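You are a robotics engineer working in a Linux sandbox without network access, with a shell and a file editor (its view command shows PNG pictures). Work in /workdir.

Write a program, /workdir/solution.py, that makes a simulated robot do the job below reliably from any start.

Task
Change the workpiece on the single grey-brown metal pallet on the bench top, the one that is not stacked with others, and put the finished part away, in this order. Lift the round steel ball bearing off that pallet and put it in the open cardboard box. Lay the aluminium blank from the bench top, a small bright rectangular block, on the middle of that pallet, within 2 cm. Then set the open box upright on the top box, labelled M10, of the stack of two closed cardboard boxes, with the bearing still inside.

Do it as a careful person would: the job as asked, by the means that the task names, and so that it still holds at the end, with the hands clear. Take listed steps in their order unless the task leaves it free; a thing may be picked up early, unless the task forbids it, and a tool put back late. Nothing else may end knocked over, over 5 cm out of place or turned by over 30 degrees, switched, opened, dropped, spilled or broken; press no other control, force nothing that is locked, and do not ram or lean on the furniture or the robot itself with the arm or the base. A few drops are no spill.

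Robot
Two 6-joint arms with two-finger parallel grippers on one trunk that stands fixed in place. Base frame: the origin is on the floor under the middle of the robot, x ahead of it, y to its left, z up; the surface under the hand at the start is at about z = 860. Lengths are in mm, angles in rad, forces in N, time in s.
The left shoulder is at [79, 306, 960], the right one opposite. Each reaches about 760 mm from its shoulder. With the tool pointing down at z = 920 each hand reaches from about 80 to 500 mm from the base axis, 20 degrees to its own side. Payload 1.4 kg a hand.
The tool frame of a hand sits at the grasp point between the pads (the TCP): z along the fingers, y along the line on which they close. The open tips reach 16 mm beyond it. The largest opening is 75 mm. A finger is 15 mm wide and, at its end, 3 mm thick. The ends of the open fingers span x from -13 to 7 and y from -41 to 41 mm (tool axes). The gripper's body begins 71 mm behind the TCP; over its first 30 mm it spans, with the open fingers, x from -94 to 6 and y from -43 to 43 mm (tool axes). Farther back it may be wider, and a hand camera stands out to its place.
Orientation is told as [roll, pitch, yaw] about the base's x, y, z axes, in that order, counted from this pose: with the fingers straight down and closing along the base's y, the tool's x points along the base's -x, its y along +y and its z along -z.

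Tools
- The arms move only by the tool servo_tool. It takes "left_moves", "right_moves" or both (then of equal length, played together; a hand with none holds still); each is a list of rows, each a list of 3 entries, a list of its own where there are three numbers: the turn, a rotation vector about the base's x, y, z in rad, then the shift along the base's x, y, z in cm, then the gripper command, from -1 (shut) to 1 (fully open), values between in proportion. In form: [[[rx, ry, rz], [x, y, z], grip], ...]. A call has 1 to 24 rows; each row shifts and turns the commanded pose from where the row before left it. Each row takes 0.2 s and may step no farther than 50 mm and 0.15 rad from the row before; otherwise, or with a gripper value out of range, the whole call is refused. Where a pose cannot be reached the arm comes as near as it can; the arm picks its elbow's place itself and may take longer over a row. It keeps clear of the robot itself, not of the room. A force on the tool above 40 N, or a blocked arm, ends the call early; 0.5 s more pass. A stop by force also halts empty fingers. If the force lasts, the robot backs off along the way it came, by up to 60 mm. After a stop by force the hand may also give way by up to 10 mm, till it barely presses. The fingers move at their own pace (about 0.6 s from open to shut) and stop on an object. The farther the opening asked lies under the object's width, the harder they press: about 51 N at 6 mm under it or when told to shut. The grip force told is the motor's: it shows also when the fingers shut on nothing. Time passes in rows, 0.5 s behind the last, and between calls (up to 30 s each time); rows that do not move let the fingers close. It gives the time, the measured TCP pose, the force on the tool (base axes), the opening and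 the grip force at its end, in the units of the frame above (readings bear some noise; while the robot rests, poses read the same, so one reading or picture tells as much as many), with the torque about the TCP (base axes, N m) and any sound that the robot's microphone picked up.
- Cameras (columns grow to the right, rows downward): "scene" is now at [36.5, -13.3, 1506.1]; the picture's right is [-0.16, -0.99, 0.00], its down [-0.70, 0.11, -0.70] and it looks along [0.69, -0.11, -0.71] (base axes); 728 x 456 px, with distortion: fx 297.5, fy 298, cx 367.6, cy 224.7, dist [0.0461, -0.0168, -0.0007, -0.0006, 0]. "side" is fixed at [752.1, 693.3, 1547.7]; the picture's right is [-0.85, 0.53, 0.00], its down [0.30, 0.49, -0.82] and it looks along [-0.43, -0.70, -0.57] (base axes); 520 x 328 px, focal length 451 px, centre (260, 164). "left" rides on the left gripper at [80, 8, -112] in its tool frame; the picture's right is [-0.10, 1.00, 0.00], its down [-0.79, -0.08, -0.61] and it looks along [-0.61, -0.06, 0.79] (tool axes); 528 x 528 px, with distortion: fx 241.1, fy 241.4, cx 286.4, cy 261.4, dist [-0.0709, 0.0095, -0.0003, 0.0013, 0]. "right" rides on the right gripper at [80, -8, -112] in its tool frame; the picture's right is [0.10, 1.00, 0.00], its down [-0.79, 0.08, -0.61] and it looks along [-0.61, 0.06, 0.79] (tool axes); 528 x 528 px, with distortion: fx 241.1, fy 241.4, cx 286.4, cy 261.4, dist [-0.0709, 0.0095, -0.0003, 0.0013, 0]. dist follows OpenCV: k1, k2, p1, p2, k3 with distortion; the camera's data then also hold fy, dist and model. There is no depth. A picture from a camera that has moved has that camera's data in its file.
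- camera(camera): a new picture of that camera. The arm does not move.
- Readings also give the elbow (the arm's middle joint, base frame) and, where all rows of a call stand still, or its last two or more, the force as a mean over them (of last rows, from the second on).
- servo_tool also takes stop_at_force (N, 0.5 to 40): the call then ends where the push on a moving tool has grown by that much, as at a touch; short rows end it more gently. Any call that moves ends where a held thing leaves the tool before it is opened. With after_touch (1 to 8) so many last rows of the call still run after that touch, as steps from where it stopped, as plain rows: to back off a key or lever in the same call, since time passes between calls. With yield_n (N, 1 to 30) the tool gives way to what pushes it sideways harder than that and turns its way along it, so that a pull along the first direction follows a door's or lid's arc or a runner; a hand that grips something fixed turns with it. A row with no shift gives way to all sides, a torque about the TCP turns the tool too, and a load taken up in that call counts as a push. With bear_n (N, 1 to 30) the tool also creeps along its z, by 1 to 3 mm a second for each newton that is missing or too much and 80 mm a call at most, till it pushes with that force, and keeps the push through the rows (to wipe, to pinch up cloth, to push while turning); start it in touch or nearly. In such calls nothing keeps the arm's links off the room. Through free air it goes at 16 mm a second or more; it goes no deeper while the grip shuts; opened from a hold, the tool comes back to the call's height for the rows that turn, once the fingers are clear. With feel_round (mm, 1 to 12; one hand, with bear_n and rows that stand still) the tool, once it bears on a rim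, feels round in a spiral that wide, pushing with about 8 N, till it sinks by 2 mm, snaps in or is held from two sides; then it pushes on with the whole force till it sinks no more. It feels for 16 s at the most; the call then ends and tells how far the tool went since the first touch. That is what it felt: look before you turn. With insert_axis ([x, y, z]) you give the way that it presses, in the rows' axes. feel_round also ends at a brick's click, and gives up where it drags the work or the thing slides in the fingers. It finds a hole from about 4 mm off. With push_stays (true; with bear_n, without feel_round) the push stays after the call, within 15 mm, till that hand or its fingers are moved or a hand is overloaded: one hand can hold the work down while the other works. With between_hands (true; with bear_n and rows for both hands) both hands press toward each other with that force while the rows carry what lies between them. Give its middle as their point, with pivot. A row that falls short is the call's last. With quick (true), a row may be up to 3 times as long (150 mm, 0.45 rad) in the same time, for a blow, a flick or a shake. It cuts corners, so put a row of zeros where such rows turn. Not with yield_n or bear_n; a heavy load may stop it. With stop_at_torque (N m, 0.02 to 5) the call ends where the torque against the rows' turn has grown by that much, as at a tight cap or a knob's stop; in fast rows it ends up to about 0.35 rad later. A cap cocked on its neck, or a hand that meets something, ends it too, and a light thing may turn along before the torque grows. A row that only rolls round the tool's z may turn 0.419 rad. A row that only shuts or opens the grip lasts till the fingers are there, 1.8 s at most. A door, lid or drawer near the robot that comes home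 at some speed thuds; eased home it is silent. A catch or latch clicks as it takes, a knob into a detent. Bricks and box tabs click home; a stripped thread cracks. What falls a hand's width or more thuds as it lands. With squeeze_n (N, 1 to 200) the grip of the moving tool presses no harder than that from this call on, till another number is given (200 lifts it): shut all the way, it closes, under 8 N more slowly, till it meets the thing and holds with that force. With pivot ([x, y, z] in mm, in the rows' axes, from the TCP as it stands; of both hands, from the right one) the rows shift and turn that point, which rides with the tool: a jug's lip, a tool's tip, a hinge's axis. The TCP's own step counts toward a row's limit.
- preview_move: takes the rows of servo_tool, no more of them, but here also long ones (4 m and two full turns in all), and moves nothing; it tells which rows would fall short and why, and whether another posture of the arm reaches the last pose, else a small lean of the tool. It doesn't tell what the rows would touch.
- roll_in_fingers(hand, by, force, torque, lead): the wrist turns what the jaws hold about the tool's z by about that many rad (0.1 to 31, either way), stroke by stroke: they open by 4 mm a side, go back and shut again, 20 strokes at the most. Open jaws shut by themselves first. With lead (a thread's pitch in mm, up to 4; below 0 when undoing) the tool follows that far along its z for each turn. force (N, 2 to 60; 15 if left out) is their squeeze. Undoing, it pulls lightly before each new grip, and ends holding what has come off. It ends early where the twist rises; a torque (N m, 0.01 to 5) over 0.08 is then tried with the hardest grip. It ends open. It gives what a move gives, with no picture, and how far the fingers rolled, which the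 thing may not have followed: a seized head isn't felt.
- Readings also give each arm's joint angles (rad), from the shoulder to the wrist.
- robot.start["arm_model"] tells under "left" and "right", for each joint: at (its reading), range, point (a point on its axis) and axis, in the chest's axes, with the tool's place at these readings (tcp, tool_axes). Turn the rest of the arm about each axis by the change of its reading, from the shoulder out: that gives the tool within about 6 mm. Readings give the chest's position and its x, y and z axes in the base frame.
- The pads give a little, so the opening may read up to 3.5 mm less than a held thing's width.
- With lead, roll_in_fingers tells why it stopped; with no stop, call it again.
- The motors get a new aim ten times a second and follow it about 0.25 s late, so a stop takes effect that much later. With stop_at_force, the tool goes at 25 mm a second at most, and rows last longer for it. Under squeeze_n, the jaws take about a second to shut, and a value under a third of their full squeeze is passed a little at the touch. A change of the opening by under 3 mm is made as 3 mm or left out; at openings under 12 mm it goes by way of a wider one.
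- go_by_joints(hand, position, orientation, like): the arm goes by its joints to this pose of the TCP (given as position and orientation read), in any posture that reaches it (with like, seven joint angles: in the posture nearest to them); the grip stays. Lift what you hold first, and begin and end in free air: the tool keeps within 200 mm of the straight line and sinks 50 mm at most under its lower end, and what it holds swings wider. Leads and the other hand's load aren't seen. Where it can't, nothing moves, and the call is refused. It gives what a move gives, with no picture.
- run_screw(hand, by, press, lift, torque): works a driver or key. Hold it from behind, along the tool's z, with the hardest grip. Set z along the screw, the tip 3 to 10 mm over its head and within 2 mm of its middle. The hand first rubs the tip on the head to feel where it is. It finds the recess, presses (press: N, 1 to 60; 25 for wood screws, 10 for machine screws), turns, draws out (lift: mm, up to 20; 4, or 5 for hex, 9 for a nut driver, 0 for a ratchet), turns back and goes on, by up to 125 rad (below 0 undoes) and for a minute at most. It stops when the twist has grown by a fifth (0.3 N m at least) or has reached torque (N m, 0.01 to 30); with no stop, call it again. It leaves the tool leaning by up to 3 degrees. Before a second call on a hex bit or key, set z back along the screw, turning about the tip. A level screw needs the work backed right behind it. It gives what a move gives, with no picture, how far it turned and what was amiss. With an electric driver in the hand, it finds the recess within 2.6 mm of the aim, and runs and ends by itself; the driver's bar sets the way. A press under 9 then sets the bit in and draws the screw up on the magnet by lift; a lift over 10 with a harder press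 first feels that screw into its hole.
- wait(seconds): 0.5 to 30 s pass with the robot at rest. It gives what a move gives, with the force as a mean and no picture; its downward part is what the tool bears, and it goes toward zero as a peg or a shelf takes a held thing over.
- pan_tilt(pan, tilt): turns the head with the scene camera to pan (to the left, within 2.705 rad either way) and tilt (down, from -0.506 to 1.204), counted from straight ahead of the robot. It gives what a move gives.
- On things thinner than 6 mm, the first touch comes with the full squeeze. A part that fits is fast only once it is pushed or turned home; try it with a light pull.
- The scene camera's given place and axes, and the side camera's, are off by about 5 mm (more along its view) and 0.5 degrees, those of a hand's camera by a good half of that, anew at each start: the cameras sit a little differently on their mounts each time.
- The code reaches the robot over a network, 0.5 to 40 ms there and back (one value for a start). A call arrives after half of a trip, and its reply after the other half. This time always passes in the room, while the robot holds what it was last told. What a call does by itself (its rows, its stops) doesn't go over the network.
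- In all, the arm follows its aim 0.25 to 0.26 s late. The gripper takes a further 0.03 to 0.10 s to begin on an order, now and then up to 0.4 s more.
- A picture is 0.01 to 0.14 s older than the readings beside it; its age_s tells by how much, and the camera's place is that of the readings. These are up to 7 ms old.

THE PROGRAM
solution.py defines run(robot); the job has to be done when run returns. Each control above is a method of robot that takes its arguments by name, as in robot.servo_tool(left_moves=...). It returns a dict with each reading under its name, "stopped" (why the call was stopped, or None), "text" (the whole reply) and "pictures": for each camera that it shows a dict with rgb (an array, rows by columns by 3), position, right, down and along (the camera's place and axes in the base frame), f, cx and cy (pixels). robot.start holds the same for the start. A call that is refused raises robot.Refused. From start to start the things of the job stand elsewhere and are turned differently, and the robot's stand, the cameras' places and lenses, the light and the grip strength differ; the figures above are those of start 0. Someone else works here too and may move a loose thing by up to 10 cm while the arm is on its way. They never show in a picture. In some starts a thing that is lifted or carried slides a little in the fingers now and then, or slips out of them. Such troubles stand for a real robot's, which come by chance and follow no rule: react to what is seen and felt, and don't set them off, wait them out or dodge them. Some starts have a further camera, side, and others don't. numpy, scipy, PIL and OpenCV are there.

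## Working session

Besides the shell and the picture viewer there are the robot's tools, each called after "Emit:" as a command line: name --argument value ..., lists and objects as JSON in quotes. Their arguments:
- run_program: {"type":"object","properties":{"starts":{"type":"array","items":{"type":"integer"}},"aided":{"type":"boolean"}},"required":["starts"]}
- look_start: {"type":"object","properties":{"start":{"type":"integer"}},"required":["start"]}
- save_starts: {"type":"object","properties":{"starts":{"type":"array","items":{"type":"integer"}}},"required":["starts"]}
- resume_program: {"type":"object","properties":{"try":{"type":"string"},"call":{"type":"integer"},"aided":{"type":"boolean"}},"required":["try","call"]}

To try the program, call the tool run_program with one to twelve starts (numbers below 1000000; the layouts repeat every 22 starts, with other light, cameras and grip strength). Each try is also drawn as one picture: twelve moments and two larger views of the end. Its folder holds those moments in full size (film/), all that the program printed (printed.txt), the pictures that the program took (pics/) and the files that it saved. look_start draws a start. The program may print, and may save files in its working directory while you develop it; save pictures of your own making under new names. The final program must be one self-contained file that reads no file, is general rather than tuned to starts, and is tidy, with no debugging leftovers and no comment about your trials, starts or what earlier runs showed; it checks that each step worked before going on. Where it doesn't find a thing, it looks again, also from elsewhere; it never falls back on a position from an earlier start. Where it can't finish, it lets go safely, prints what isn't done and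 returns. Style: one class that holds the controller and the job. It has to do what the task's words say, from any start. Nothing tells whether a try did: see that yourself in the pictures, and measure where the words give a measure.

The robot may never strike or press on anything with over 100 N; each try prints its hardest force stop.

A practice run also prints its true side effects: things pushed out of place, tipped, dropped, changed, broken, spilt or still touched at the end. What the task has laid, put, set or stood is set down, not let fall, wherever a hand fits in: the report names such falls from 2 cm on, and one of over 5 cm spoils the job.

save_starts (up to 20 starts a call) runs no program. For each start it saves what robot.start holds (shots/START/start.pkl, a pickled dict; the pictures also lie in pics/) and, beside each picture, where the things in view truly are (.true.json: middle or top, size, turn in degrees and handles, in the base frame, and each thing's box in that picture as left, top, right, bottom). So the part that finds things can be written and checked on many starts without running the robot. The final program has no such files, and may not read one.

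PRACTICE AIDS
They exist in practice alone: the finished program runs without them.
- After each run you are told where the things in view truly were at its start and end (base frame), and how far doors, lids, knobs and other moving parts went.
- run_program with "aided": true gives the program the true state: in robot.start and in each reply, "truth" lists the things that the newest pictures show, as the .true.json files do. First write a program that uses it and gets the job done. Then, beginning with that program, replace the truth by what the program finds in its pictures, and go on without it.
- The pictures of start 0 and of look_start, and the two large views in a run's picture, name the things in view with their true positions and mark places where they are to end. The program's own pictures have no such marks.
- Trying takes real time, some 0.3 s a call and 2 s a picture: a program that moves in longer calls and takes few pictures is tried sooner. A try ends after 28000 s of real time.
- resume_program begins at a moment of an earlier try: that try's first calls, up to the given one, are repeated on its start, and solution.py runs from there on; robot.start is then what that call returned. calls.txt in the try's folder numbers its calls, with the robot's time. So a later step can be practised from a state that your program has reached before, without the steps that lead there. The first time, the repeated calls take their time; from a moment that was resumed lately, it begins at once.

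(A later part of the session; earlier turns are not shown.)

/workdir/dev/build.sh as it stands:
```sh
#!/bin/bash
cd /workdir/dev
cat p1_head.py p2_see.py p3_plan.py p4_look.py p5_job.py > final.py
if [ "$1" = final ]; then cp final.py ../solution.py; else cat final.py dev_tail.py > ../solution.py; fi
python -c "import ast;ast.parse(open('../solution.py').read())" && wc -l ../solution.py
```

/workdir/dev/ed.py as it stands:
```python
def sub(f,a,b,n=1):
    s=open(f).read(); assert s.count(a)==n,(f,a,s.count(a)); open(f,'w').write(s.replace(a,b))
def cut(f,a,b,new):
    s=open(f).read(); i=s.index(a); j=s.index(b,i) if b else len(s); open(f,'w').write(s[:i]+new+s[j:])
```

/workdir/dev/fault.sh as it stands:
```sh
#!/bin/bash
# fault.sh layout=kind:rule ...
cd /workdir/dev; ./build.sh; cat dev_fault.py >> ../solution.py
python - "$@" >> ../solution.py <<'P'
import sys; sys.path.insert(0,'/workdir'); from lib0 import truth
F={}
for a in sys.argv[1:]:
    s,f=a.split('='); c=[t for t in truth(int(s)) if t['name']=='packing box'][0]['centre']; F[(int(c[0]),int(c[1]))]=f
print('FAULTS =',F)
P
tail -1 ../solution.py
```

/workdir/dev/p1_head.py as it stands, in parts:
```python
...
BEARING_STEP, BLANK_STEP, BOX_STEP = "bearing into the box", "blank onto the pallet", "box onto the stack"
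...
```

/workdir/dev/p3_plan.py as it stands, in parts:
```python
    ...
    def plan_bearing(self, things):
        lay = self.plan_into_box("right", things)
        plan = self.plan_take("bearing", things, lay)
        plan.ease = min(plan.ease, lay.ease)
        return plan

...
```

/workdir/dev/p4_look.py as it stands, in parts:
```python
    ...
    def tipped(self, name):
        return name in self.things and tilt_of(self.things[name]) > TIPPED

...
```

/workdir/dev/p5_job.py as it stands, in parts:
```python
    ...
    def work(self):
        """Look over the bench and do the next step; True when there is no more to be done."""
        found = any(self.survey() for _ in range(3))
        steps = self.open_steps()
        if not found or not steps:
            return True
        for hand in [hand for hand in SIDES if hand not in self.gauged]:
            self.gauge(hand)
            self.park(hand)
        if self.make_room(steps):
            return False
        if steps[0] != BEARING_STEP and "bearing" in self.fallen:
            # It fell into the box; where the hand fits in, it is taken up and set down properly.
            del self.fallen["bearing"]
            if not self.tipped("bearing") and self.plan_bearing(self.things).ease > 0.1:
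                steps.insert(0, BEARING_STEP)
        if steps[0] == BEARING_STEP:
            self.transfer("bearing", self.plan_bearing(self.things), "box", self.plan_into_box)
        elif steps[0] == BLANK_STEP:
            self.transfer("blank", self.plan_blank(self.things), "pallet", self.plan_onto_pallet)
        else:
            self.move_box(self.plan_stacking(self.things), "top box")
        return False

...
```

```bash
cd /workdir/dev; cat > e1.py <<'EOF'
from ed import *
cut('p5_job.py', '        if steps[0] != BEARING_STEP and "bearing" in self.fallen', '                steps.insert', '''        if steps[0] != BEARING_STEP and "bearing" in self.fallen and not self.tipped("bearing"):
            # It fell into the box; where the hand fits in, it is taken up and set down properly.
            del self.fallen["bearing"]
            if self.plan_bearing(self.things).ease > 0.1:
''')
EOF
python e1.py && ./build.sh; cd ../runs; for d in 01[2-5]_*; do echo "$d $(grep FAULT $d/notes.txt | head -1 | awk '{print $4}') topple:$(grep -c TOPPLE $d/notes.txt) $(tail -1 $d/printed.txt)"; done; cd ../dev; timeout 500 python t_plan.py 0 0,1,5,7,12,19
```

```text
1758 ../solution.py
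012_start10 stop:boxhigh topple:0 The job is done.
012_start12 drop:kedge topple:0 The job is done.
012_start17 stop:brim topple:0 The job is done.
012_start2 drop:boxhigh topple:0 Not done: bearing into the box, box onto the stack
012_start3 drop:boxshift topple:0 The job is done.
012_start5 drop:gap topple:0 The job is done.
012_start7 drop:bedge topple:0 Not done: bearing into the box, blank onto the pallet, box onto the stack
012_start9 drop:brim topple:0 The job is done.
013_start22 study:bedge2 topple:0 [{'name': 'ball bearing', 'centre': [497.0, -154.0, 867.0], 'size': [52.0, 52.0, 15.0], 'yaw': 5.0, 'tilt': 180, 'foot_top_z': [860.0, 875.0]}]
013_start23 study:bedge6 topple:0 [{'name': 'ball bearing', 'centre': [563.0, -168.0, 899.0], 'size': [52.0, 52.0, 15.0], 'yaw': 18.0, 'tilt': 180, 'foot_top_z': [892.0, 907.0]}]
013_start24 study:bedge10 topple:0 [{'name': 'ball bearing', 'centre': [546.0, -99.0, 883.0], 'size': [52.0, 52.0, 15.0], 'yaw': 54.0, 'tilt': 137, 'foot_top_z': [854.0, 912.0]}]
013_start25 study:bedge14 topple:0 [{'name': 'ball bearing', 'centre': [606.0, -113.0, 886.0], 'size': [52.0, 52.0, 15.0], 'yaw': -157.0, 'tilt': 90, 'foot_top_z': [851.0, 921.0]}]
013_start26 study:bedge18 topple:0 [{'name': 'ball bearing', 'centre': [612.0, -96.0, 886.0], 'size': [52.0, 52.0, 15.0], 'yaw': 51.0, 'tilt': 90, 'foot_top_z': [851.0, 921.0]}]
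013_start28 study:bedge8 topple:0 [{'name': 'ball bearing', 'centre': [525.0, -81.0, 867.0], 'size': [52.0, 52.0, 15.0], 'yaw': -25.0, 'tilt': 180, 'foot_top_z': [860.0, 875.0]}]
013_start29 study:brim2 topple:0 [{'name': 'ball bearing', 'centre': [487.0, -63.0, 886.0], 'size': [52.0, 52.0, 15.0], 'yaw': -32.0, 'tilt': 90, 'foot_top_z': [851.0, 921.0]}]
013_start30 study:brim-6 topple:0 [{'name': 'ball bearing', 'centre': [534.0, -9.0, 871.0], 'size': [52.0, 52.0, 15.0], 'yaw': -60.0, 'tilt': 180, 'foot_top_z': [864.0, 879.0]}]
013_start31 study:kedge16 topple:0 [{'name': 'aluminium blank', 'centre': [459.0, -128.0, 870.0], 'size': [60.0, 40.0, 20.0], 'yaw': -93.0, 'tilt': 180, 'foot_top_z': [860.0, 880.0]}]
013_start32 study:kedge8 topple:0 [{'name': 'aluminium blank', 'centre': [477.0, -87.0, 870.0], 'size': [60.0, 40.0, 20.0], 'yaw': 8.0, 'tilt': 180, 'foot_top_z': [860.0, 880.0]}]
013_start33 study:kedge2 topple:0 [{'name': 'aluminium blank', 'centre': [498.0, -53.0, 870.0], 'size': [60.0, 40.0, 20.0], 'yaw': -174.0, 'tilt': 180, 'foot_top_z': [860.0, 880.0]}]
013_start34 study:kedge12 topple:0 [{'name': 'aluminium blank', 'centre': [321.0, -95.0, 870.0], 'size': [60.0, 40.0, 20.0], 'yaw': -134.0, 'tilt': 180, 'foot_top_z': [860.0, 880.0]}]
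014_start22 drop:bedge6 topple:0 Not done: bearing into the box, box onto the stack
014_start23 drop:brim-12 topple:0 The job is done.
014_start24 drop:bedge10 topple:0 The job is done.
014_start25 drop:bedge14 topple:1 The job is done.
014_start26 drop:bedge18 topple:1 The job is done.
014_start27 drop:brim-30 topple:0 The job is done.
014_start28 drop:bedge12 topple:0 The job is done.
014_start29 drop:brim2 topple:0 Not done: blank onto the pallet, box onto the stack
014_start30 drop:brim-6 topple:0 Not done: bearing into the box, blank onto the pallet, box onto the stack
014_start31 drop:bedge8 topple:0 The job is done.
014_start32 drop:brim0 topple:0 Not done: bearing into the box, blank onto the pallet, box onto the stack
014_start34 drop:bedge16 topple:1 The job is done.
015_start44 drop:kedge0 topple:0 The job is done.
015_start45 drop:kedge4 topple:0 Not done: blank onto the pallet, box onto the stack
015_start46 drop:kedge8 topple:0 The job is done.
015_start47 drop:kedge12 topple:0 The job is done.
015_start49 drop:kedge16 topple:0 Not done: blank onto the pallet, box onto the stack
015_start51 drop:kedge20 topple:0 The job is done.
015_start53 drop:kedge-4 topple:0 The job is done.
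015_start54 drop:kedge10 topple:0 The job is done.
015_start56 drop:kedge6 topple:0 Not done: blank onto the pallet, box onto the stack
015_start61 drop:kedge14 topple:0 The job is done.
015_start62 drop:kedge2 topple:0 The job is done.
015_start63 drop:kedge26 topple:0 Not done: blank onto the pallet, box onto the stack
0  bea(1.0 t32 w52>box 1.0) bla(1.0 t24 w40>pallet 1.0) BOX(l 1.0 t44 d26) 4s
1  BOX(l 1.0 t44 d26[532.   6.]) bea(1.0 t32 w52>box 1.0) bla(1.0 t44 w40>pallet 1.0) BOX(l 1.0 t40 d26) 8s
5  bea(1.0 t32 w52>box 1.0) bla(1.0 t24 w40>pallet 1.0) BOX(l 1.0 t36 d26) 4s
7  BOX(l 1.0 t36 d26[496.  42.]) bea(1.0 t28 w52>box 1.0) bla(1.0 t44 w40>pallet 1.0) BOX(l 1.0 t40 d26) 8s
12  bea(0.8 t36 w52>box 0.9) bla(1.0 t24 w40>pallet 1.0) BOX(l 1.0 t32 d26) 2s
19  BOX(r 1.0 t36 d26[532. -54.]) bea(1.0 t24 w52>box 1.0) bla(1.0 t24 w60>pallet 1.0) BOX(l 1.0 t40 d26) 5s
```

```bash
cd /workdir/dev; ./fault.sh 1=drop:kedge4 5=drop:kedge16 12=drop:kedge6 19=drop:kedge26 3=drop:bedge14 4=drop:bedge18 7=drop:brim2 2=drop:bedge10
```

```text
1758 ../solution.py
FAULTS = {(571, 32): 'drop:kedge4', (561, -24): 'drop:kedge16', (538, 18): 'drop:kedge6', (539, -44): 'drop:kedge26', (578, 11): 'drop:bedge14', (607, 11): 'drop:bedge18', (576, -6): 'drop:brim2', (590, 64): 'drop:bedge10'}
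```

Emit:
run_program --starts '[45,49,56,63,25,26,29,24]' --aided true

```text
start 45: the program ran to its end; ended at 579 s after 285 calls; force stops 0; side effects: none; picture: runs/016_start45/film.png
truly, at the start (base frame, mm): ball bearing middle [520.0, -220.0, 899.0], turned 0.0 degrees; packing box middle [571.0, 32.0, 900.0], turned -19.0 degrees; aluminium blank middle [391.0, 69.0, 870.0], turned 51.0 degrees; pallet middle [511.0, -220.0, 876.0], turned 0.0 degrees; stud box middle [530.0, 320.0, 965.0], turned 0.0 degrees; stud box middle [530.0, 320.0, 895.0], turned 90.0 degrees; dowel pin middle [670.0, -300.0, 895.0], turned 0.0 degrees; dowel block middle [670.0, -300.0, 875.0], turned -90.0 degrees; dowel pin middle [670.0, -255.0, 895.0], turned 0.0 degrees; right bench drawer middle [533.0, -553.0, 711.0], slid to 0.0 (shut 0.0, open 380.0); left bench drawer middle [533.0, 553.0, 711.0], slid to 0.0 (shut 0.0, open 380.0); dowel pin middle [700.0, -200.0, 887.0], turned 0.0 degrees; middle bench drawer middle [533.0, 0.0, 711.0], slid to 0.0 (shut 0.0, open 380.0); job card middle [690.0, -530.0, 860.0], turned -90.0 degrees
truly, at the end (base frame, mm): ball bearing middle [535.0, 319.0, 1011.0], turned 59.0 degrees; packing box middle [533.0, 322.0, 1040.0], turned 0.0 degrees; aluminium blank middle [522.0, -220.0, 902.0], turned -81.0 degrees; pallet middle [511.0, -220.0, 876.0], turned 0.0 degrees; stud box middle [530.0, 320.0, 965.0], turned 0.0 degrees; stud box middle [530.0, 320.0, 895.0], turned 90.0 degrees
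truly, parts that move: right bench drawer slides from 0 (shut) to 380 (open) mm: 0 at the start, 0 to 0 on the way, 0 at the end; left bench drawer slides from 0 (shut) to 380 (open) mm: 0 at the start, 0 to 0 on the way, 0 at the end; middle bench drawer slides from 0 (shut) to 380 (open) mm: 0 at the start, 0 to 0 on the way, 0 at the end; heater switch turns from 0 (shut) to 90 (open) degrees: 0 at the start, 0 to 0 on the way, 0 at the end; bench scale tare button slides from 0 (shut) to 2 (open) mm: -0 at the start, -0 to -0 on the way, -0 at the end; gauge lifting handle slides from 0 (shut) to 42 (open) mm: -0 at the start, -0 to -0 on the way, -0 at the end; marker start button slides from 0 (shut) to 4 (open) mm: -0 at the start, -0 to -0 on the way, -0 at the end; marker guard door turns from 0 (shut) to 110 (open) degrees: 0 at the start, 0 to 0 on the way, 0 at the end
Setback: the bearing isn't where it was
Setback: the right hand was stopped: stopped in row 8 (right hand): the held thing left the tool; the commanded pose is now the measured one
Setback: the right hand was stopped: stopped in row 8 (right hand): the held thing left the tool; the commanded pose is now the measured one
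Setback: own fault
The job is done.

start 49: the program ran to its end; ended at 369 s after 238 calls; force stops 0; side effects: none; picture: runs/016_start49/film.png
truly, at the start (base frame, mm): ball bearing middle [470.0, -320.0, 899.0], turned 0.0 degrees; packing box middle [561.0, -24.0, 900.0], turned -60.0 degrees; aluminium blank middle [336.0, -161.0, 870.0], turned 124.0 degrees; pallet middle [461.0, -320.0, 876.0], turned 0.0 degrees; stud box middle [480.0, 220.0, 965.0], turned 0.0 degrees; left bench drawer middle [483.0, 453.0, 711.0], slid to 0.0 (shut 0.0, open 380.0); stud box middle [480.0, 220.0, 895.0], turned 90.0 degrees; sanding block middle [630.0, 580.0, 875.0], turned -80.0 degrees; dowel pin middle [620.0, -355.0, 895.0], turned 0.0 degrees; middle bench drawer middle [483.0, -100.0, 711.0], slid to 0.0 (shut 0.0, open 380.0); dowel pin middle [620.0, -400.0, 895.0], turned 0.0 degrees; dowel block middle [620.0, -400.0, 875.0], turned -90.0 degrees; dowel pin middle [650.0, -300.0, 887.0], turned 0.0 degrees; steel plate middle [655.0, 720.0, 870.0], turned 0.0 degrees; marker start button middle [782.0, 530.0, 900.0], slid to -0.0 (shut 0.0, open 4.0); right bench drawer middle [483.0, -653.0, 711.0], slid to 0.0 (shut 0.0, open 380.0)
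truly, at the end (base frame, mm): ball bearing middle [478.0, 222.0, 1011.0], turned 85.0 degrees; packing box middle [479.0, 223.0, 1040.0], turned 1.0 degrees; aluminium blank middle [474.0, -319.0, 902.0], turned 87.0 degrees; pallet middle [461.0, -320.0, 876.0], turned 0.0 degrees; stud box middle [480.0, 220.0, 965.0], turned 0.0 degrees; stud box middle [480.0, 220.0, 895.0], turned 90.0 degrees
truly, parts that move: left bench drawer slides from 0 (shut) to 380 (open) mm: 0 at the start, 0 to 0 on the way, 0 at the end; middle bench drawer slides from 0 (shut) to 380 (open) mm: 0 at the start, 0 to 0 on the way, 0 at the end; marker start button slides from 0 (shut) to 4 (open) mm: -0 at the start, -0 to -0 on the way, -0 at the end; right bench drawer slides from 0 (shut) to 380 (open) mm: 0 at the start, 0 to 0 on the way, 0 at the end; bench scale tare button slides from 0 (shut) to 2 (open) mm: -0 at the start, -0 to -0 on the way, -0 at the end; heater switch turns from 0 (shut) to 90 (open) degrees: 0 at the start, 0 to 0 on the way, 0 at the end; cell stop button slides from 0 (shut) to 6 (open) mm: 0 at the start, 0 to 0 on the way, 0 at the end; gauge lifting handle slides from 0 (shut) to 42 (open) mm: -0 at the start, -0 to -0 on the way, -0 at the end
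Setback: the right hand was stopped: stopped in row 7 (right hand): the held thing left the tool; the commanded pose is now the measured one
Setback: own fault
Setback: the right hand was stopped: stopped in row 7 (right hand): the held thing left the tool; the commanded pose is now the measured one
The job is done.

start 56: the program ran to its end; ended at 293 s after 173 calls; force stops 0; side effects: none; picture: runs/016_start56/film.png
truly, at the start (base frame, mm): ball bearing middle [470.0, -220.0, 899.0], turned 0.0 degrees; packing box middle [538.0, 18.0, 900.0], turned -23.0 degrees; aluminium blank middle [341.0, -55.0, 870.0], turned -84.0 degrees; pallet middle [461.0, -220.0, 876.0], turned 0.0 degrees; stud box middle [480.0, 320.0, 965.0], turned 0.0 degrees; stud box middle [480.0, 320.0, 895.0], turned 90.0 degrees; dowel pin middle [620.0, -300.0, 895.0], turned 0.0 degrees; dowel block middle [620.0, -300.0, 875.0], turned -90.0 degrees; dowel pin middle [620.0, -255.0, 895.0], turned 0.0 degrees; right bench drawer middle [483.0, -553.0, 711.0], slid to 0.0 (shut 0.0, open 380.0); dowel pin middle [650.0, -200.0, 887.0], turned 0.0 degrees; middle bench drawer middle [483.0, 0.0, 711.0], slid to 0.0 (shut 0.0, open 380.0); job card middle [640.0, -530.0, 860.0], turned -90.0 degrees; left bench drawer middle [483.0, 553.0, 711.0], slid to 0.0 (shut 0.0, open 380.0); oil pad tin middle [750.0, -290.0, 869.0], turned -90.0 degrees
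truly, at the end (base frame, mm): 
truly, parts that move: right bench drawer slides from 0 (shut) to 380 (open) mm: 0 at the start, 0 to 0 on the way, 0 at the end; middle bench drawer slides from 0 (shut) to 380 (open) mm: 0 at the start, 0 to 0 on the way, 0 at the end; left bench drawer slides from 0 (shut) to 380 (open) mm: 0 at the start, 0 to 0 on the way, 0 at the end; heater switch turns from 0 (shut) to 90 (open) degrees: 0 at the start, 0 to 0 on the way, 0 at the end; cell stop button slides from 0 (shut) to 6 (open) mm: 0 at the start, 0 to 0 on the way, 0 at the end
Setback: the right hand was stopped: stopped in row 6 (right hand): the held thing left the tool; the commanded pose is now the measured one
Setback: the blank isn't where it was
Setback: own fault
The job is done.

start 63: the program ran to its end; ended at 326 s after 192 calls; force stops 0; side effects: none; picture: runs/016_start63/film.png
truly, at the start (base frame, mm): ball bearing middle [470.0, -320.0, 899.0], turned 0.0 degrees; packing box middle [539.0, -44.0, 900.0], turned -139.0 degrees; aluminium blank middle [348.0, -92.0, 870.0], turned -82.0 degrees; pallet middle [461.0, -320.0, 876.0], turned 0.0 degrees; stud box middle [480.0, 220.0, 965.0], turned 0.0 degrees; left bench drawer middle [483.0, 453.0, 711.0], slid to 0.0 (shut 0.0, open 380.0); stud box middle [480.0, 220.0, 895.0], turned 90.0 degrees; sanding block middle [630.0, 580.0, 875.0], turned -80.0 degrees; dowel pin middle [620.0, -355.0, 895.0], turned 0.0 degrees; middle bench drawer middle [483.0, -100.0, 711.0], slid to 0.0 (shut 0.0, open 380.0); dowel pin middle [620.0, -400.0, 895.0], turned 0.0 degrees; dowel block middle [620.0, -400.0, 875.0], turned -90.0 degrees; dowel pin middle [650.0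, -300.0, 887.0], turned 0.0 degrees; steel plate middle [655.0, 720.0, 870.0], turned 0.0 degrees; marker start button middle [782.0, 530.0, 900.0], slid to -0.0 (shut 0.0, open 4.0); right bench drawer middle [483.0, -653.0, 711.0], slid to 0.0 (shut 0.0, open 380.0)
truly, at the end (base frame, mm): ball bearing middle [480.0, 219.0, 1011.0], turned 77.0 degrees; packing box middle [479.0, 221.0, 1040.0], turned -180.0 degrees; aluminium blank middle [471.0, -319.0, 902.0], turned 176.0 degrees; pallet middle [461.0, -320.0, 876.0], turned 0.0 degrees; stud box middle [480.0, 220.0, 965.0], turned 0.0 degrees; stud box middle [480.0, 220.0, 895.0], turned 90.0 degrees
truly, parts that move: left bench drawer slides from 0 (shut) to 380 (open) mm: 0 at the start, 0 to 0 on the way, 0 at the end; middle bench drawer slides from 0 (shut) to 380 (open) mm: 0 at the start, 0 to 0 on the way, 0 at the end; marker start button slides from 0 (shut) to 4 (open) mm: -0 at the start, -0 to -0 on the way, -0 at the end; right bench drawer slides from 0 (shut) to 380 (open) mm: 0 at the start, 0 to 0 on the way, 0 at the end; heater switch turns from 0 (shut) to 90 (open) degrees: 0 at the start, 0 to 0 on the way, 0 at the end; cell stop button slides from 0 (shut) to 6 (open) mm: 0 at the start, 0 to 0 on the way, 0 at the end; reset button slides from 0 (shut) to 4 (open) mm: -0 at the start, -0 to -0 on the way, -0 at the end; gauge lifting handle slides from 0 (shut) to 42 (open) mm: -0 at the start, -0 to -0 on the way, -0 at the end
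Setback: own fault
The job is done.

start 25: the program ran to its end; ended at 454 s after 277 calls; force stops 0; side effects: none; picture: runs/016_start25/film.png
truly, at the start (base frame, mm): ball bearing middle [520.0, -270.0, 899.0], turned 0.0 degrees; packing box middle [578.0, 11.0, 900.0], turned 97.0 degrees; aluminium blank middle [406.0, -45.0, 870.0], turned -75.0 degrees; pallet middle [511.0, -270.0, 876.0], turned 0.0 degrees; stud box middle [530.0, 270.0, 965.0], turned 0.0 degrees; stud box middle [530.0, 270.0, 895.0], turned 90.0 degrees; left bench drawer middle [533.0, 503.0, 711.0], slid to 0.0 (shut 0.0, open 380.0); dowel pin middle [670.0, -305.0, 895.0], turned 0.0 degrees; dowel pin middle [670.0, -350.0, 895.0], turned 0.0 degrees; dowel block middle [670.0, -350.0, 875.0], turned -90.0 degrees; middle bench drawer middle [533.0, -50.0, 711.0], slid to 0.0 (shut 0.0, open 380.0); dowel pin middle [700.0, -250.0, 887.0], turned 0.0 degrees; right bench drawer middle [533.0, -603.0, 711.0], slid to 0.0 (shut 0.0, open 380.0)
truly, at the end (base frame, mm): ball bearing middle [533.0, 271.0, 1011.0], turned 15.0 degrees; packing box middle [533.0, 271.0, 1040.0], turned 180.0 degrees; aluminium blank middle [524.0, -270.0, 902.0], turned -176.0 degrees; pallet middle [511.0, -270.0, 876.0], turned 0.0 degrees; stud box middle [530.0, 270.0, 965.0], turned 0.0 degrees; stud box middle [530.0, 270.0, 895.0], turned 90.0 degrees
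truly, parts that move: left bench drawer slides from 0 (shut) to 380 (open) mm: 0 at the start, 0 to 0 on the way, 0 at the end; middle bench drawer slides from 0 (shut) to 380 (open) mm: 0 at the start, 0 to 0 on the way, 0 at the end; right bench drawer slides from 0 (shut) to 380 (open) mm: 0 at the start, 0 to 0 on the way, 0 at the end; heater switch turns from 0 (shut) to 90 (open) degrees: 0 at the start, 0 to 0 on the way, 0 at the end; bench scale tare button slides from 0 (shut) to 2 (open) mm: -0 at the start, -0 to -0 on the way, -0 at the end; cell stop button slides from 0 (shut) to 6 (open) mm: 0 at the start, 0 to 0 on the way, 0 at the end; gauge lifting handle slides from 0 (shut) to 42 (open) mm: -0 at the start, -0 to -0 on the way, -0 at the end
Setback: the bearing isn't where it was
Setback: the bearing isn't where it was
Setback: own fault
Setback: the right hand was stopped: stopped in row 7 (right hand): the held thing left the tool; the commanded pose is now the measured one
Setback: the right hand was stopped: stopped in row 2 (right hand): the held thing left the tool; the commanded pose is now the measured one
The job is done.

start 26: the program ran to its end; ended at 465 s after 269 calls; force stops 0; side effects: none; picture: runs/016_start26/film.png
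truly, at the start (base frame, mm): ball bearing middle [570.0, -270.0, 899.0], turned 0.0 degrees; packing box middle [607.0, 11.0, 900.0], turned 96.0 degrees; aluminium blank middle [437.0, -64.0, 870.0], turned 137.0 degrees; pallet middle [561.0, -270.0, 876.0], turned 0.0 degrees; stud box middle [580.0, 270.0, 965.0], turned 0.0 degrees; stud box middle [580.0, 270.0, 895.0], turned 90.0 degrees; dowel pin middle [720.0, -305.0, 895.0], turned 0.0 degrees; dowel pin middle [720.0, -350.0, 895.0], turned 0.0 degrees; dowel block middle [720.0, -350.0, 875.0], turned -90.0 degrees; dowel pin middle [750.0, -250.0, 887.0], turned 0.0 degrees; middle bench drawer middle [583.0, -50.0, 711.0], slid to 0.0 (shut 0.0, open 380.0); left bench drawer middle [583.0, 503.0, 711.0], slid to 0.0 (shut 0.0, open 380.0); right bench drawer middle [583.0, -603.0, 711.0], slid to 0.0 (shut 0.0, open 380.0); job card middle [740.0, -580.0, 860.0], turned -90.0 degrees
truly, at the end (base frame, mm): ball bearing middle [578.0, 285.0, 1011.0], turned -166.0 degrees; packing box middle [581.0, 271.0, 1040.0], turned -180.0 degrees; aluminium blank middle [571.0, -273.0, 902.0], turned -176.0 degrees; pallet middle [561.0, -270.0, 876.0], turned 0.0 degrees; stud box middle [580.0, 270.0, 965.0], turned 0.0 degrees
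truly, parts that move: middle bench drawer slides from 0 (shut) to 380 (open) mm: 0 at the start, 0 to 0 on the way, 0 at the end; left bench drawer slides from 0 (shut) to 380 (open) mm: 0 at the start, 0 to 0 on the way, 0 at the end; right bench drawer slides from 0 (shut) to 380 (open) mm: 0 at the start, 0 to 0 on the way, 0 at the end; heater switch turns from 0 (shut) to 90 (open) degrees: 0 at the start, 0 to 0 on the way, 0 at the end; cell stop button slides from 0 (shut) to 6 (open) mm: 0 at the start, 0 to 0 on the way, 0 at the end; gauge lifting handle slides from 0 (shut) to 42 (open) mm: -0 at the start, -0 to -0 on the way, -0 at the end
Setback: own fault
Setback: the left hand stays 16 mm off its aim
The job is done.

start 29: the program ran to its end; ended at 533 s after 319 calls; force stops 0; side effects: none; picture: runs/016_start29/film.png
truly, at the start (base frame, mm): ball bearing middle [520.0, -220.0, 899.0], turned 0.0 degrees; packing box middle [576.0, -6.0, 900.0], turned -176.0 degrees; aluminium blank middle [394.0, -58.0, 870.0], turned 19.0 degrees; pallet middle [511.0, -220.0, 876.0], turned 0.0 degrees; stud box middle [530.0, 320.0, 965.0], turned 0.0 degrees; stud box middle [530.0, 320.0, 895.0], turned 90.0 degrees; dowel pin middle [670.0, -300.0, 895.0], turned 0.0 degrees; dowel block middle [670.0, -300.0, 875.0], turned -90.0 degrees; dowel pin middle [670.0, -255.0, 895.0], turned 0.0 degrees; left bench drawer middle [533.0, 553.0, 711.0], slid to 0.0 (shut 0.0, open 380.0); right bench drawer middle [533.0, -553.0, 711.0], slid to 0.0 (shut 0.0, open 380.0); dowel pin middle [700.0, -200.0, 887.0], turned 0.0 degrees; middle bench drawer middle [533.0, 0.0, 711.0], slid to 0.0 (shut 0.0, open 380.0); job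 card middle [690.0, -530.0, 860.0], turned -90.0 degrees
truly, at the end (base frame, mm): ball bearing middle [533.0, 320.0, 1011.0], turned -117.0 degrees; packing box middle [532.0, 323.0, 1040.0], turned -179.0 degrees; aluminium blank middle [522.0, -218.0, 902.0], turned 9.0 degrees; pallet middle [511.0, -220.0, 876.0], turned 0.0 degrees; stud box middle [530.0, 320.0, 965.0], turned 0.0 degrees; stud box middle [530.0, 320.0, 895.0], turned 90.0 degrees
truly, parts that move: left bench drawer slides from 0 (shut) to 380 (open) mm: 0 at the start, 0 to 0 on the way, 0 at the end; right bench drawer slides from 0 (shut) to 380 (open) mm: 0 at the start, 0 to 0 on the way, 0 at the end; middle bench drawer slides from 0 (shut) to 380 (open) mm: 0 at the start, 0 to 0 on the way, 0 at the end; heater switch turns from 0 (shut) to 90 (open) degrees: 0 at the start, 0 to 0 on the way, 0 at the end; cell stop button slides from 0 (shut) to 6 (open) mm: 0 at the start, 0 to 0 on the way, 0 at the end; gauge lifting handle slides from 0 (shut) to 42 (open) mm: -0 at the start, -0 to -0 on the way, -0 at the end
Setback: own fault
Setback: the right hand doesn't see the bearing
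Setback: the right hand was stopped: stopped in row 6 (right hand): the held thing left the tool; the commanded pose is now the measured one
The job is done.

start 24: the program ran to its end; ended at 529 s after 304 calls; force stops 0; side effects: none; picture: runs/016_start24/film.png
truly, at the start (base frame, mm): ball bearing middle [520.0, -220.0, 899.0], turned 0.0 degrees; packing box middle [590.0, 64.0, 900.0], turned 98.0 degrees; aluminium blank middle [390.0, -43.0, 870.0], turned 43.0 degrees; pallet middle [511.0, -220.0, 876.0], turned 0.0 degrees; stud box middle [530.0, 320.0, 965.0], turned 0.0 degrees; stud box middle [530.0, 320.0, 895.0], turned 90.0 degrees; dowel pin middle [670.0, -300.0, 895.0], turned 0.0 degrees; dowel block middle [670.0, -300.0, 875.0], turned -90.0 degrees; dowel pin middle [670.0, -255.0, 895.0], turned 0.0 degrees; left bench drawer middle [533.0, 553.0, 711.0], slid to 0.0 (shut 0.0, open 380.0); right bench drawer middle [533.0, -553.0, 711.0], slid to 0.0 (shut 0.0, open 380.0); dowel pin middle [700.0, -200.0, 887.0], turned 0.0 degrees; middle bench drawer middle [533.0, 0.0, 711.0], slid to 0.0 (shut 0.0, open 380.0); job card middle [690.0, -530.0, 860.0], turned -90.0 degrees
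truly, at the end (base frame, mm): ball bearing middle [532.0, 331.0, 1011.0], turned 51.0 degrees; packing box middle [530.0, 321.0, 1040.0], turned 180.0 degrees; aluminium blank middle [522.0, -218.0, 902.0], turned 9.0 degrees; pallet middle [511.0, -220.0, 876.0], turned 0.0 degrees; stud box middle [530.0, 320.0, 965.0], turned 0.0 degrees; stud box middle [530.0, 320.0, 895.0], turned 90.0 degrees
truly, parts that move: left bench drawer slides from 0 (shut) to 380 (open) mm: 0 at the start, 0 to 0 on the way, 0 at the end; right bench drawer slides from 0 (shut) to 380 (open) mm: 0 at the start, 0 to 0 on the way, 0 at the end; middle bench drawer slides from 0 (shut) to 380 (open) mm: 0 at the start, 0 to 0 on the way, 0 at the end; heater switch turns from 0 (shut) to 90 (open) degrees: 0 at the start, 0 to 0 on the way, 0 at the end; gauge lifting handle slides from 0 (shut) to 42 (open) mm: -0 at the start, -0 to -0 on the way, -0 at the end
Setback: own fault
Setback: the right hand was stopped: stopped in row 8 (right hand): the held thing left the tool; the commanded pose is now the measured one
The job is done.
```

```bash
cd /workdir; for s in 45 49 56 63 25 26 29 24; do echo "=== $s topples $(grep -c TOPPLE runs/016_start$s/notes.txt)"; n=$(grep -n "own fault" runs/016_start$s/notes.txt | head -1 | cut -d: -f1); tail -n +$n runs/016_start$s/notes.txt | grep -v servo | sed 's/  */ /g; s/\[ /[/g' | cut -c1-230 | head -14; done
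```

```text
=== 45 topples 0
149 255.4 SETBACK own fault
149 255.4 RELEASE right
152 263.0 WORK
154 264.0 look scene ('top box', 'box', 'pallet', 'blank', 'bearing') MISS ['blank'] | top 0.87/479 box 0.76/852 pal 0.81/302 bea 0.97/89 low 0.92/267 ; bla 0.45/119 ; bla 0.55/121 ; bla 0.55/120 | 3.8s
156 269.1 look scene ('blank',) MISS ['blank'] | top 0.91/633 box 0.77/921 pal 0.80/287 bea 0.97/96 low 0.93/320 ; bla 0.46/101 ; bla 0.55/99 | 3.6s
158 274.2 look scene ('blank',) MISS ['blank'] | top 0.85/424 box 0.77/907 pal 0.82/380 bea 0.97/95 low 0.90/250 ; bla 0.44/162 | 3.6s
160 282.7 look right ('blank',) MISS ['blank'] | 9 fits ; fin 0.90/407 bla 0.64/195 | 15.9s
162 303.7 look right ('blank',) MISS ['blank'] | 7 fits ; fin 0.87/406 bla 0.88/98 | 12.6s
165 322.1 look right ('blank',) MISS ['blank'] | 12 fits ; fin 0.85/406 bla 0.61/155 | 14.3s
168 342.0 look right ('blank',) MISS ['blank'] | 15 fits ; fin 0.94/408 bla 0.66/162 | 14.9s
170 361.9 look right ('blank',) MISS ['blank'] | 8 fits ; fin 0.83/408 bla 0.43/142 | 13.3s
172 380.1 look right ('blank',) MISS ['blank'] | 7 fits ; fin 0.90/407 bla 0.62/295 | 12.5s
174 397.6 look right ('blank',) MISS ['blank'] | fin 0.87/407 bla 0.52/185 ; fin 0.87/407 bla 0.90/93 ; fin 0.87/407 bla 0.93/84 ; fin 0.86/407 bla 0.46/538 | 11.4s
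176 414.0 look right ('blank',) | 12 fits ; fin 0.88/407 box 0.89/1729 pal 0.84/638 bea 0.89/196 bla 0.73/180 | bla[11 66 -24] tilt 51/75 13.6s
=== 49 topples 0
 93 158.6 SETBACK own fault
 93 158.6 RELEASE right
 96 166.3 WORK
 98 167.4 look scene ('top box', 'box', 'pallet', 'blank', 'bearing') | top 0.82/465 box 0.79/800 pal 0.87/305 low 0.94/262 bea 0.96/82 ; bla 0.83/130 ; top 0.81/465 box 0.79/800 pal 0.87/305 low 0.94/262 bea 0.96/82 bla 0.83/130 
 98 167.4 MOVE_BOX bench
101 189.2 look left ('box',) | fin 0.87/400 box 0.89/1614 pal 0.86/291 bea 0.93/115 bla 0.82/229 | box[3 -1 1] 0.9s
104 191.6 look left ('box',) | fin 0.87/400 box 0.84/1730 pal 0.85/315 bea 0.89/252 bla 0.84/256 | box[2 -1 1] 0.2s
109 195.9 look left ('box',) | fin 0.82/145 box 0.98/409 pal 0.91/224 bla 0.82/289 | box[2 -2 1] 1.0s
109 195.9 GRASP left box 4.0
114 200.7 look left () | fin 0.49/83 box 0.99/407 ; fin 0.49/83 box 0.99/421 ; fin 0.49/83 box 0.99/407 pal 0.90/294 bla 0.83/290 | box[2 -2 1] 2.0s
115 200.7 look scene () | box 0.86/183 ; box 0.87/183 ; top 0.83/147 box 0.86/183 pal 0.87/305 low 0.94/118 bla 0.81/130 | box[2 -1 0] 0.2s
120 210.0 look left () | fin 0.55/83 box 0.99/409 ; fin 0.56/83 box 1.00/410 ; fin 0.55/83 box 1.00/408 pal 0.84/289 bla 0.90/518 | box[1 -4 0] 2.1s
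121 210.0 look scene () | box 0.71/249 ; box 0.71/257 ; top 0.87/236 box 0.69/253 pal 0.87/305 low 0.54/32 bla 0.85/130 ; top 0.87/236 box 0.69/253 pal 0.87/305 bla 0.84/130 | box[2 -4 1] 0.3s
121 210.0 SET_DOWN left 860.0
=== 56 topples 0
100 197.8 SETBACK own fault
100 197.8 RELEASE right
103 205.5 WORK
105 206.5 look scene ('top box', 'box', 'pallet', 'blank', 'bearing') | top 0.78/491 box 0.78/821 pal 0.85/306 bea 0.97/85 low 0.92/250 ; bla 0.77/134 ; top 0.78/491 box 0.78/821 pal 0.85/306 bea 0.97/85 low 0.92/250 bla 0.77/134 
105 206.5 PICK blank
109 217.1 look right ('blank',) | fin 0.95/411 top 0.98/41 box 0.91/1114 pal 0.94/403 low 0.77/56 bla 0.96/382 | bla[-8 -4 0] tilt 0/180 1.0s
111 218.8 look right ('blank',) | fin 0.95/410 top 0.93/37 box 0.91/1101 pal 0.95/400 low 0.80/58 bla 0.95/386 | bla[-9 -4 0] tilt 0/180 0.2s
114 220.9 look right ('blank',) | fin 0.94/412 box 0.89/659 pal 0.97/436 bla 0.94/415 | bla[-8 -4 0] tilt 0/180 0.2s
116 222.2 look right ('blank',) | fin 0.80/411 box 0.96/241 pal 0.99/472 bla 0.95/409 | bla[-7 -4 0] tilt 0/180 0.2s
116 222.2 GRASP right blank 60
120 226.6 look right () | fin 0.90/352 bla 0.98/327 ; fin 0.90/348 bla 0.98/329 ; fin 0.90/352 top 0.97/20 box 0.88/848 pal 0.95/384 low 0.87/24 bla 0.98/327 | bla[-9 -5 2] tilt 1/180 1.0s
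120 226.6 LAY pallet
122 232.6 look right ('pallet',) | fin 0.88/358 bla 0.98/327 ; fin 0.88/358 bla 0.99/327 ; fin 0.88/358 box 0.85/507 pal 0.99/572 bla 0.98/327 | bla[-9 -5 1] tilt 0/179 pal[-8 -5 0] 1.0s
126 235.7 look right ('pallet',) | fin 0.87/358 bla 0.97/327 ; fin 0.86/358 bla 0.97/327 ; fin 0.86/358 box 0.87/496 pal 0.98/578 bla 0.97/327 | bla[-8 -5 0] tilt 1/179 pal[-8 -4 0] 0.9s
=== 63 topples 1
 99 166.6 SETBACK own fault
 99 166.6 RELEASE right
103 175.1 WORK
105 176.1 look scene ('top box', 'box', 'pallet', 'blank', 'bearing') MISS ['blank'] | top 0.80/443 box 0.79/769 pal 0.85/288 bea 0.97/80 low 0.91/249 ; bla 0.44/113 | 3.7s
107 181.2 look scene ('blank',) MISS ['blank'] | top 0.80/562 box 0.78/811 pal 0.78/261 bea 0.95/84 low 0.94/300 ; bla 0.45/92 | 3.6s
109 186.3 look scene ('blank',) MISS ['blank'] | top 0.78/415 box 0.79/846 pal 0.82/399 bea 0.96/89 low 0.89/281 ; bla 0.42/166 | 3.6s
111 194.9 look right ('blank',) | fin 0.94/419 bla 0.97/418 ; fin 0.95/418 bla 0.68/475 ; fin 0.94/418 bla 0.45/396 ; fin 0.95/418 top 0.83/138 box 0.87/1074 pal 0.90/534 low 0.87/161 bla 0.97/419 | bla[-1 -6 1] tilt 37/36 13.0s
112 212.9 TOPPLE blank
116 220.0 look right () | fin 0.25/391 top 0.78/191 box 0.85/788 pal 0.93/690 low 0.88/132 bla 0.95/346 | 0.8s
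123 232.7 WORK
125 233.9 look scene ('top box', 'box', 'pallet', 'blank', 'bearing') | top 0.80/443 box 0.79/769 pal 0.85/289 bea 0.95/80 low 0.79/249 ; bla 0.80/130 ; top 0.78/443 box 0.79/769 pal 0.85/289 bea 0.95/80 low 0.79/249 bla 0.80/130 
125 233.9 PICK blank
129 247.1 look right ('blank',) | fin 0.83/416 top 0.79/87 box 0.79/1117 pal 0.97/481 low 0.82/99 bla 0.96/265 | bla[0 -6 0] 1.4s
132 250.0 look right ('blank',) | fin 0.83/417 top 0.82/80 box 0.79/1111 pal 0.98/516 low 0.84/64 bla 0.98/261 | bla[0 -6 0] 0.2s
=== 25 topples 0
 93 161.6 SETBACK own fault
 93 161.6 RELEASE right
 96 169.2 WORK
 98 170.2 look scene ('top box', 'box', 'pallet', 'blank', 'bearing') | box 0.79/999 ; top 0.85/527 box 0.79/999 pal 0.94/338 bla 0.80/160 low 0.93/301 ; bea 0.99/49 ; top 0.85/527 box 0.79/999 pal 0.94/338 bla 0.80/160 low 0.93/3
 98 170.2 PICK blank
101 206.1 look right ('blank',) | fin 0.93/399 top 0.89/268 box 0.85/932 pal 0.88/364 bla 0.89/369 low 0.91/208 bea 0.95/30 | bla[-1 2 0] 1.5s
103 208.4 look right ('blank',) | fin 0.92/399 top 0.84/270 box 0.84/936 pal 0.94/343 bla 0.91/384 low 0.92/225 bea 0.95/35 | bla[-1 2 0] 0.2s
106 210.6 look right ('blank',) | fin 0.94/398 top 0.92/204 box 0.93/718 pal 0.84/302 bla 0.95/406 low 0.95/186 | bla[-1 2 0] 0.3s
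108 212.1 look right ('blank',) | fin 0.90/398 top 0.95/225 box 0.97/108 pal 0.90/230 bla 0.97/384 low 0.93/170 | bla[0 3 0] 0.3s
108 212.1 GRASP right blank 60
110 216.1 SETBACK the right hand was stopped: stopped in row 7 (right hand): the held thing left the tool; the commanded pose is now the measured one
110 216.1 RELEASE right
114 224.3 WORK
116 225.3 look scene ('top box', 'box', 'pallet', 'blank', 'bearing') | top 0.84/527 box 0.78/999 pal 0.93/338 low 0.92/301 bea 0.99/49 ; bla 0.74/158 ; top 0.84/527 box 0.79/999 pal 0.93/338 low 0.92/301 bea 0.99/49 bla 0.74/158 
=== 26 topples 1
 69 124.3 SETBACK own fault
 69 124.3 RELEASE right
 73 132.8 WORK
 75 133.8 look scene ('top box', 'box', 'pallet', 'blank', 'bearing') MISS ['bearing'] | top 0.82/412 box 0.78/779 pal 0.79/264 bla 0.73/126 low 0.92/241 ; bea 0.35/76 | 1.2s
 77 136.3 look scene ('bearing',) MISS ['bearing'] | top 0.85/512 box 0.77/835 pal 0.80/244 bla 0.73/134 low 0.91/291 | 1.0s
 79 138.9 look scene ('bearing',) MISS ['bearing'] | top 0.76/373 box 0.77/833 pal 0.82/338 bla 0.74/143 low 0.92/228 ; bea 0.35/83 | 1.0s
 81 145.0 look right ('bearing',) | fin 0.92/408 top 0.77/199 box 0.82/1172 pal 0.88/578 bla 0.86/416 low 0.80/94 ; fin 0.92/408 bea 0.55/287 ; fin 0.92/408 bea 0.95/279 ; fin 0.92/408 top 0.78/199 box 0.84/1089 pal 0.90/578 bla 0
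 82 167.8 MOVE_BOX bench
 85 203.8 look left ('box',) | fin 0.84/391 box 0.88/1686 pal 0.83/262 bla 0.96/476 bea 0.71/199 | box[1 -1 0] 1.3s
 90 208.0 look left ('box',) | fin 0.79/391 box 0.88/1652 pal 0.90/275 bla 0.97/490 bea 0.72/203 | box[1 -1 0] 0.3s
 94 212.9 OFF 13 [-5.9 4.8 -10.9] margin 0.46
 95 212.9 look left ('box',) | fin 0.75/152 box 0.98/395 pal 0.92/173 bla 0.94/773 | box[1 0 1] 1.0s
 99 217.8 OFF 16 [4.2 -5. 14.1] margin 0.46
 99 217.8 SETBACK the left hand stays 16 mm off its aim
=== 29 topples 0
 71 129.2 SETBACK own fault
 71 129.2 RELEASE right
 75 137.7 WORK
 77 138.7 look scene ('top box', 'box', 'pallet', 'blank', 'bearing') | top 0.86/478 box 0.75/889 pal 0.88/304 bla 0.70/145 low 0.90/267 ; bea 0.96/100 ; top 0.86/478 box 0.76/889 pal 0.88/304 bla 0.72/145 low 0.91/267 bea 0.96/99
 77 138.7 PICK bearing
 81 150.3 look right ('bearing',) | fin 0.75/413 top 0.74/82 box 0.37/1253 pal 0.94/507 bla 0.58/285 low 0.00/1 bea 0.72/223 ; fin 0.75/413 top 0.73/82 box 0.37/1252 pal 0.94/507 bla 0.58/285 bea 0.72/223 ; fin 0.76/413 top 0.88/1
 86 158.0 look right ('bearing',) | fin 0.82/415 top 0.91/82 box 0.37/1247 pal 0.95/541 bla 0.73/286 low 0.41/0 bea 0.87/232 ; fin 0.83/415 top 0.90/85 pal 0.89/561 bla 0.82/284 bea 0.94/226 | bea[1 -7 0] box[-57 3 1] 0.6s
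 89 160.5 look right ('bearing',) | fin 0.82/415 top 0.82/26 box 0.29/923 pal 0.87/552 bla 0.71/232 bea 0.87/161 ; fin 0.82/415 top 0.86/26 pal 0.83/542 bla 0.73/235 bea 0.87/159 | bea[0 -7 0] box[-57 3 1] 0.6s
 94 164.7 look right ('bearing',) MISS ['bearing'] | 15 fits ; fin 0.66/268 bea 0.38/519 | bea[0 -7 0] box[-57 3 1] 15.0s
 94 164.7 SETBACK the right hand doesn't see the bearing
 98 190.2 WORK
100 191.2 look scene ('top box', 'box', 'pallet', 'blank', 'bearing') | top 0.86/478 box 0.33/893 pal 0.92/304 bla 0.76/145 low 0.91/267 bea 0.96/99 ; top 0.86/478 pal 0.91/304 bla 0.76/145 low 0.91/267 bea 0.96/99 ; box 0.78/836 
100 191.2 GAUGE right
103 199.6 look right () | fin 0.90/414 top 0.76/276 box 0.75/822 pal 0.87/476 bla 0.80/229 low 0.76/186 bea 0.95/142 | 2.4s
=== 24 topples 0
 63 117.0 SETBACK own fault
 63 117.0 RELEASE right
 67 125.4 WORK
 69 126.5 look scene ('top box', 'box', 'pallet', 'blank', 'bearing') MISS ['bearing'] | top 0.81/412 box 0.76/788 pal 0.85/261 bla 0.66/125 low 0.92/230 | 1.1s
 71 128.9 look scene ('bearing',) MISS ['bearing'] | top 0.86/550 box 0.78/891 pal 0.88/248 bla 0.62/134 low 0.93/278 ; bea 0.98/39 | 1.1s
 73 131.5 look scene ('bearing',) MISS ['bearing'] | top 0.74/366 box 0.75/831 pal 0.81/332 bla 0.79/146 low 0.86/216 | 1.0s
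 76 138.2 look right ('bearing',) | fin 0.90/421 top 0.81/226 box 0.87/1249 pal 0.94/525 bla 0.91/375 low 0.88/105 ; fin 0.90/421 bea 0.95/209 ; fin 0.90/422 top 0.82/226 box 0.88/1224 pal 0.94/524 bla 0.92/375 low 0.92/105 bea 0.
 77 162.4 MOVE_BOX bench
 80 198.1 look left ('box',) | fin 0.84/420 box 0.83/2055 pal 0.88/99 bla 0.83/299 | box[0 -4 0] 0.8s
 82 199.6 look left ('box',) | fin 0.85/419 box 0.83/1944 pal 0.94/96 bla 0.83/309 | box[0 -4 0] 0.2s
 87 203.9 look left ('box',) | fin 0.93/420 box 0.76/1804 pal 0.92/66 bla 0.88/341 | box[0 -3 1] 0.3s
 91 206.4 look left ('box',) | fin 0.92/420 box 0.80/1856 pal 0.95/66 bla 0.89/350 | box[0 -2 1] 0.2s
 91 206.4 GRASP left box 4.0
 94 208.5 look left () | fin 0.79/254 box 0.73/1549 ; fin 0.79/250 box 0.74/1522 ; fin 0.79/254 box 0.76/1546 pal 0.72/45 bla 0.90/362 | box[0 -2 2] 1.1s
```

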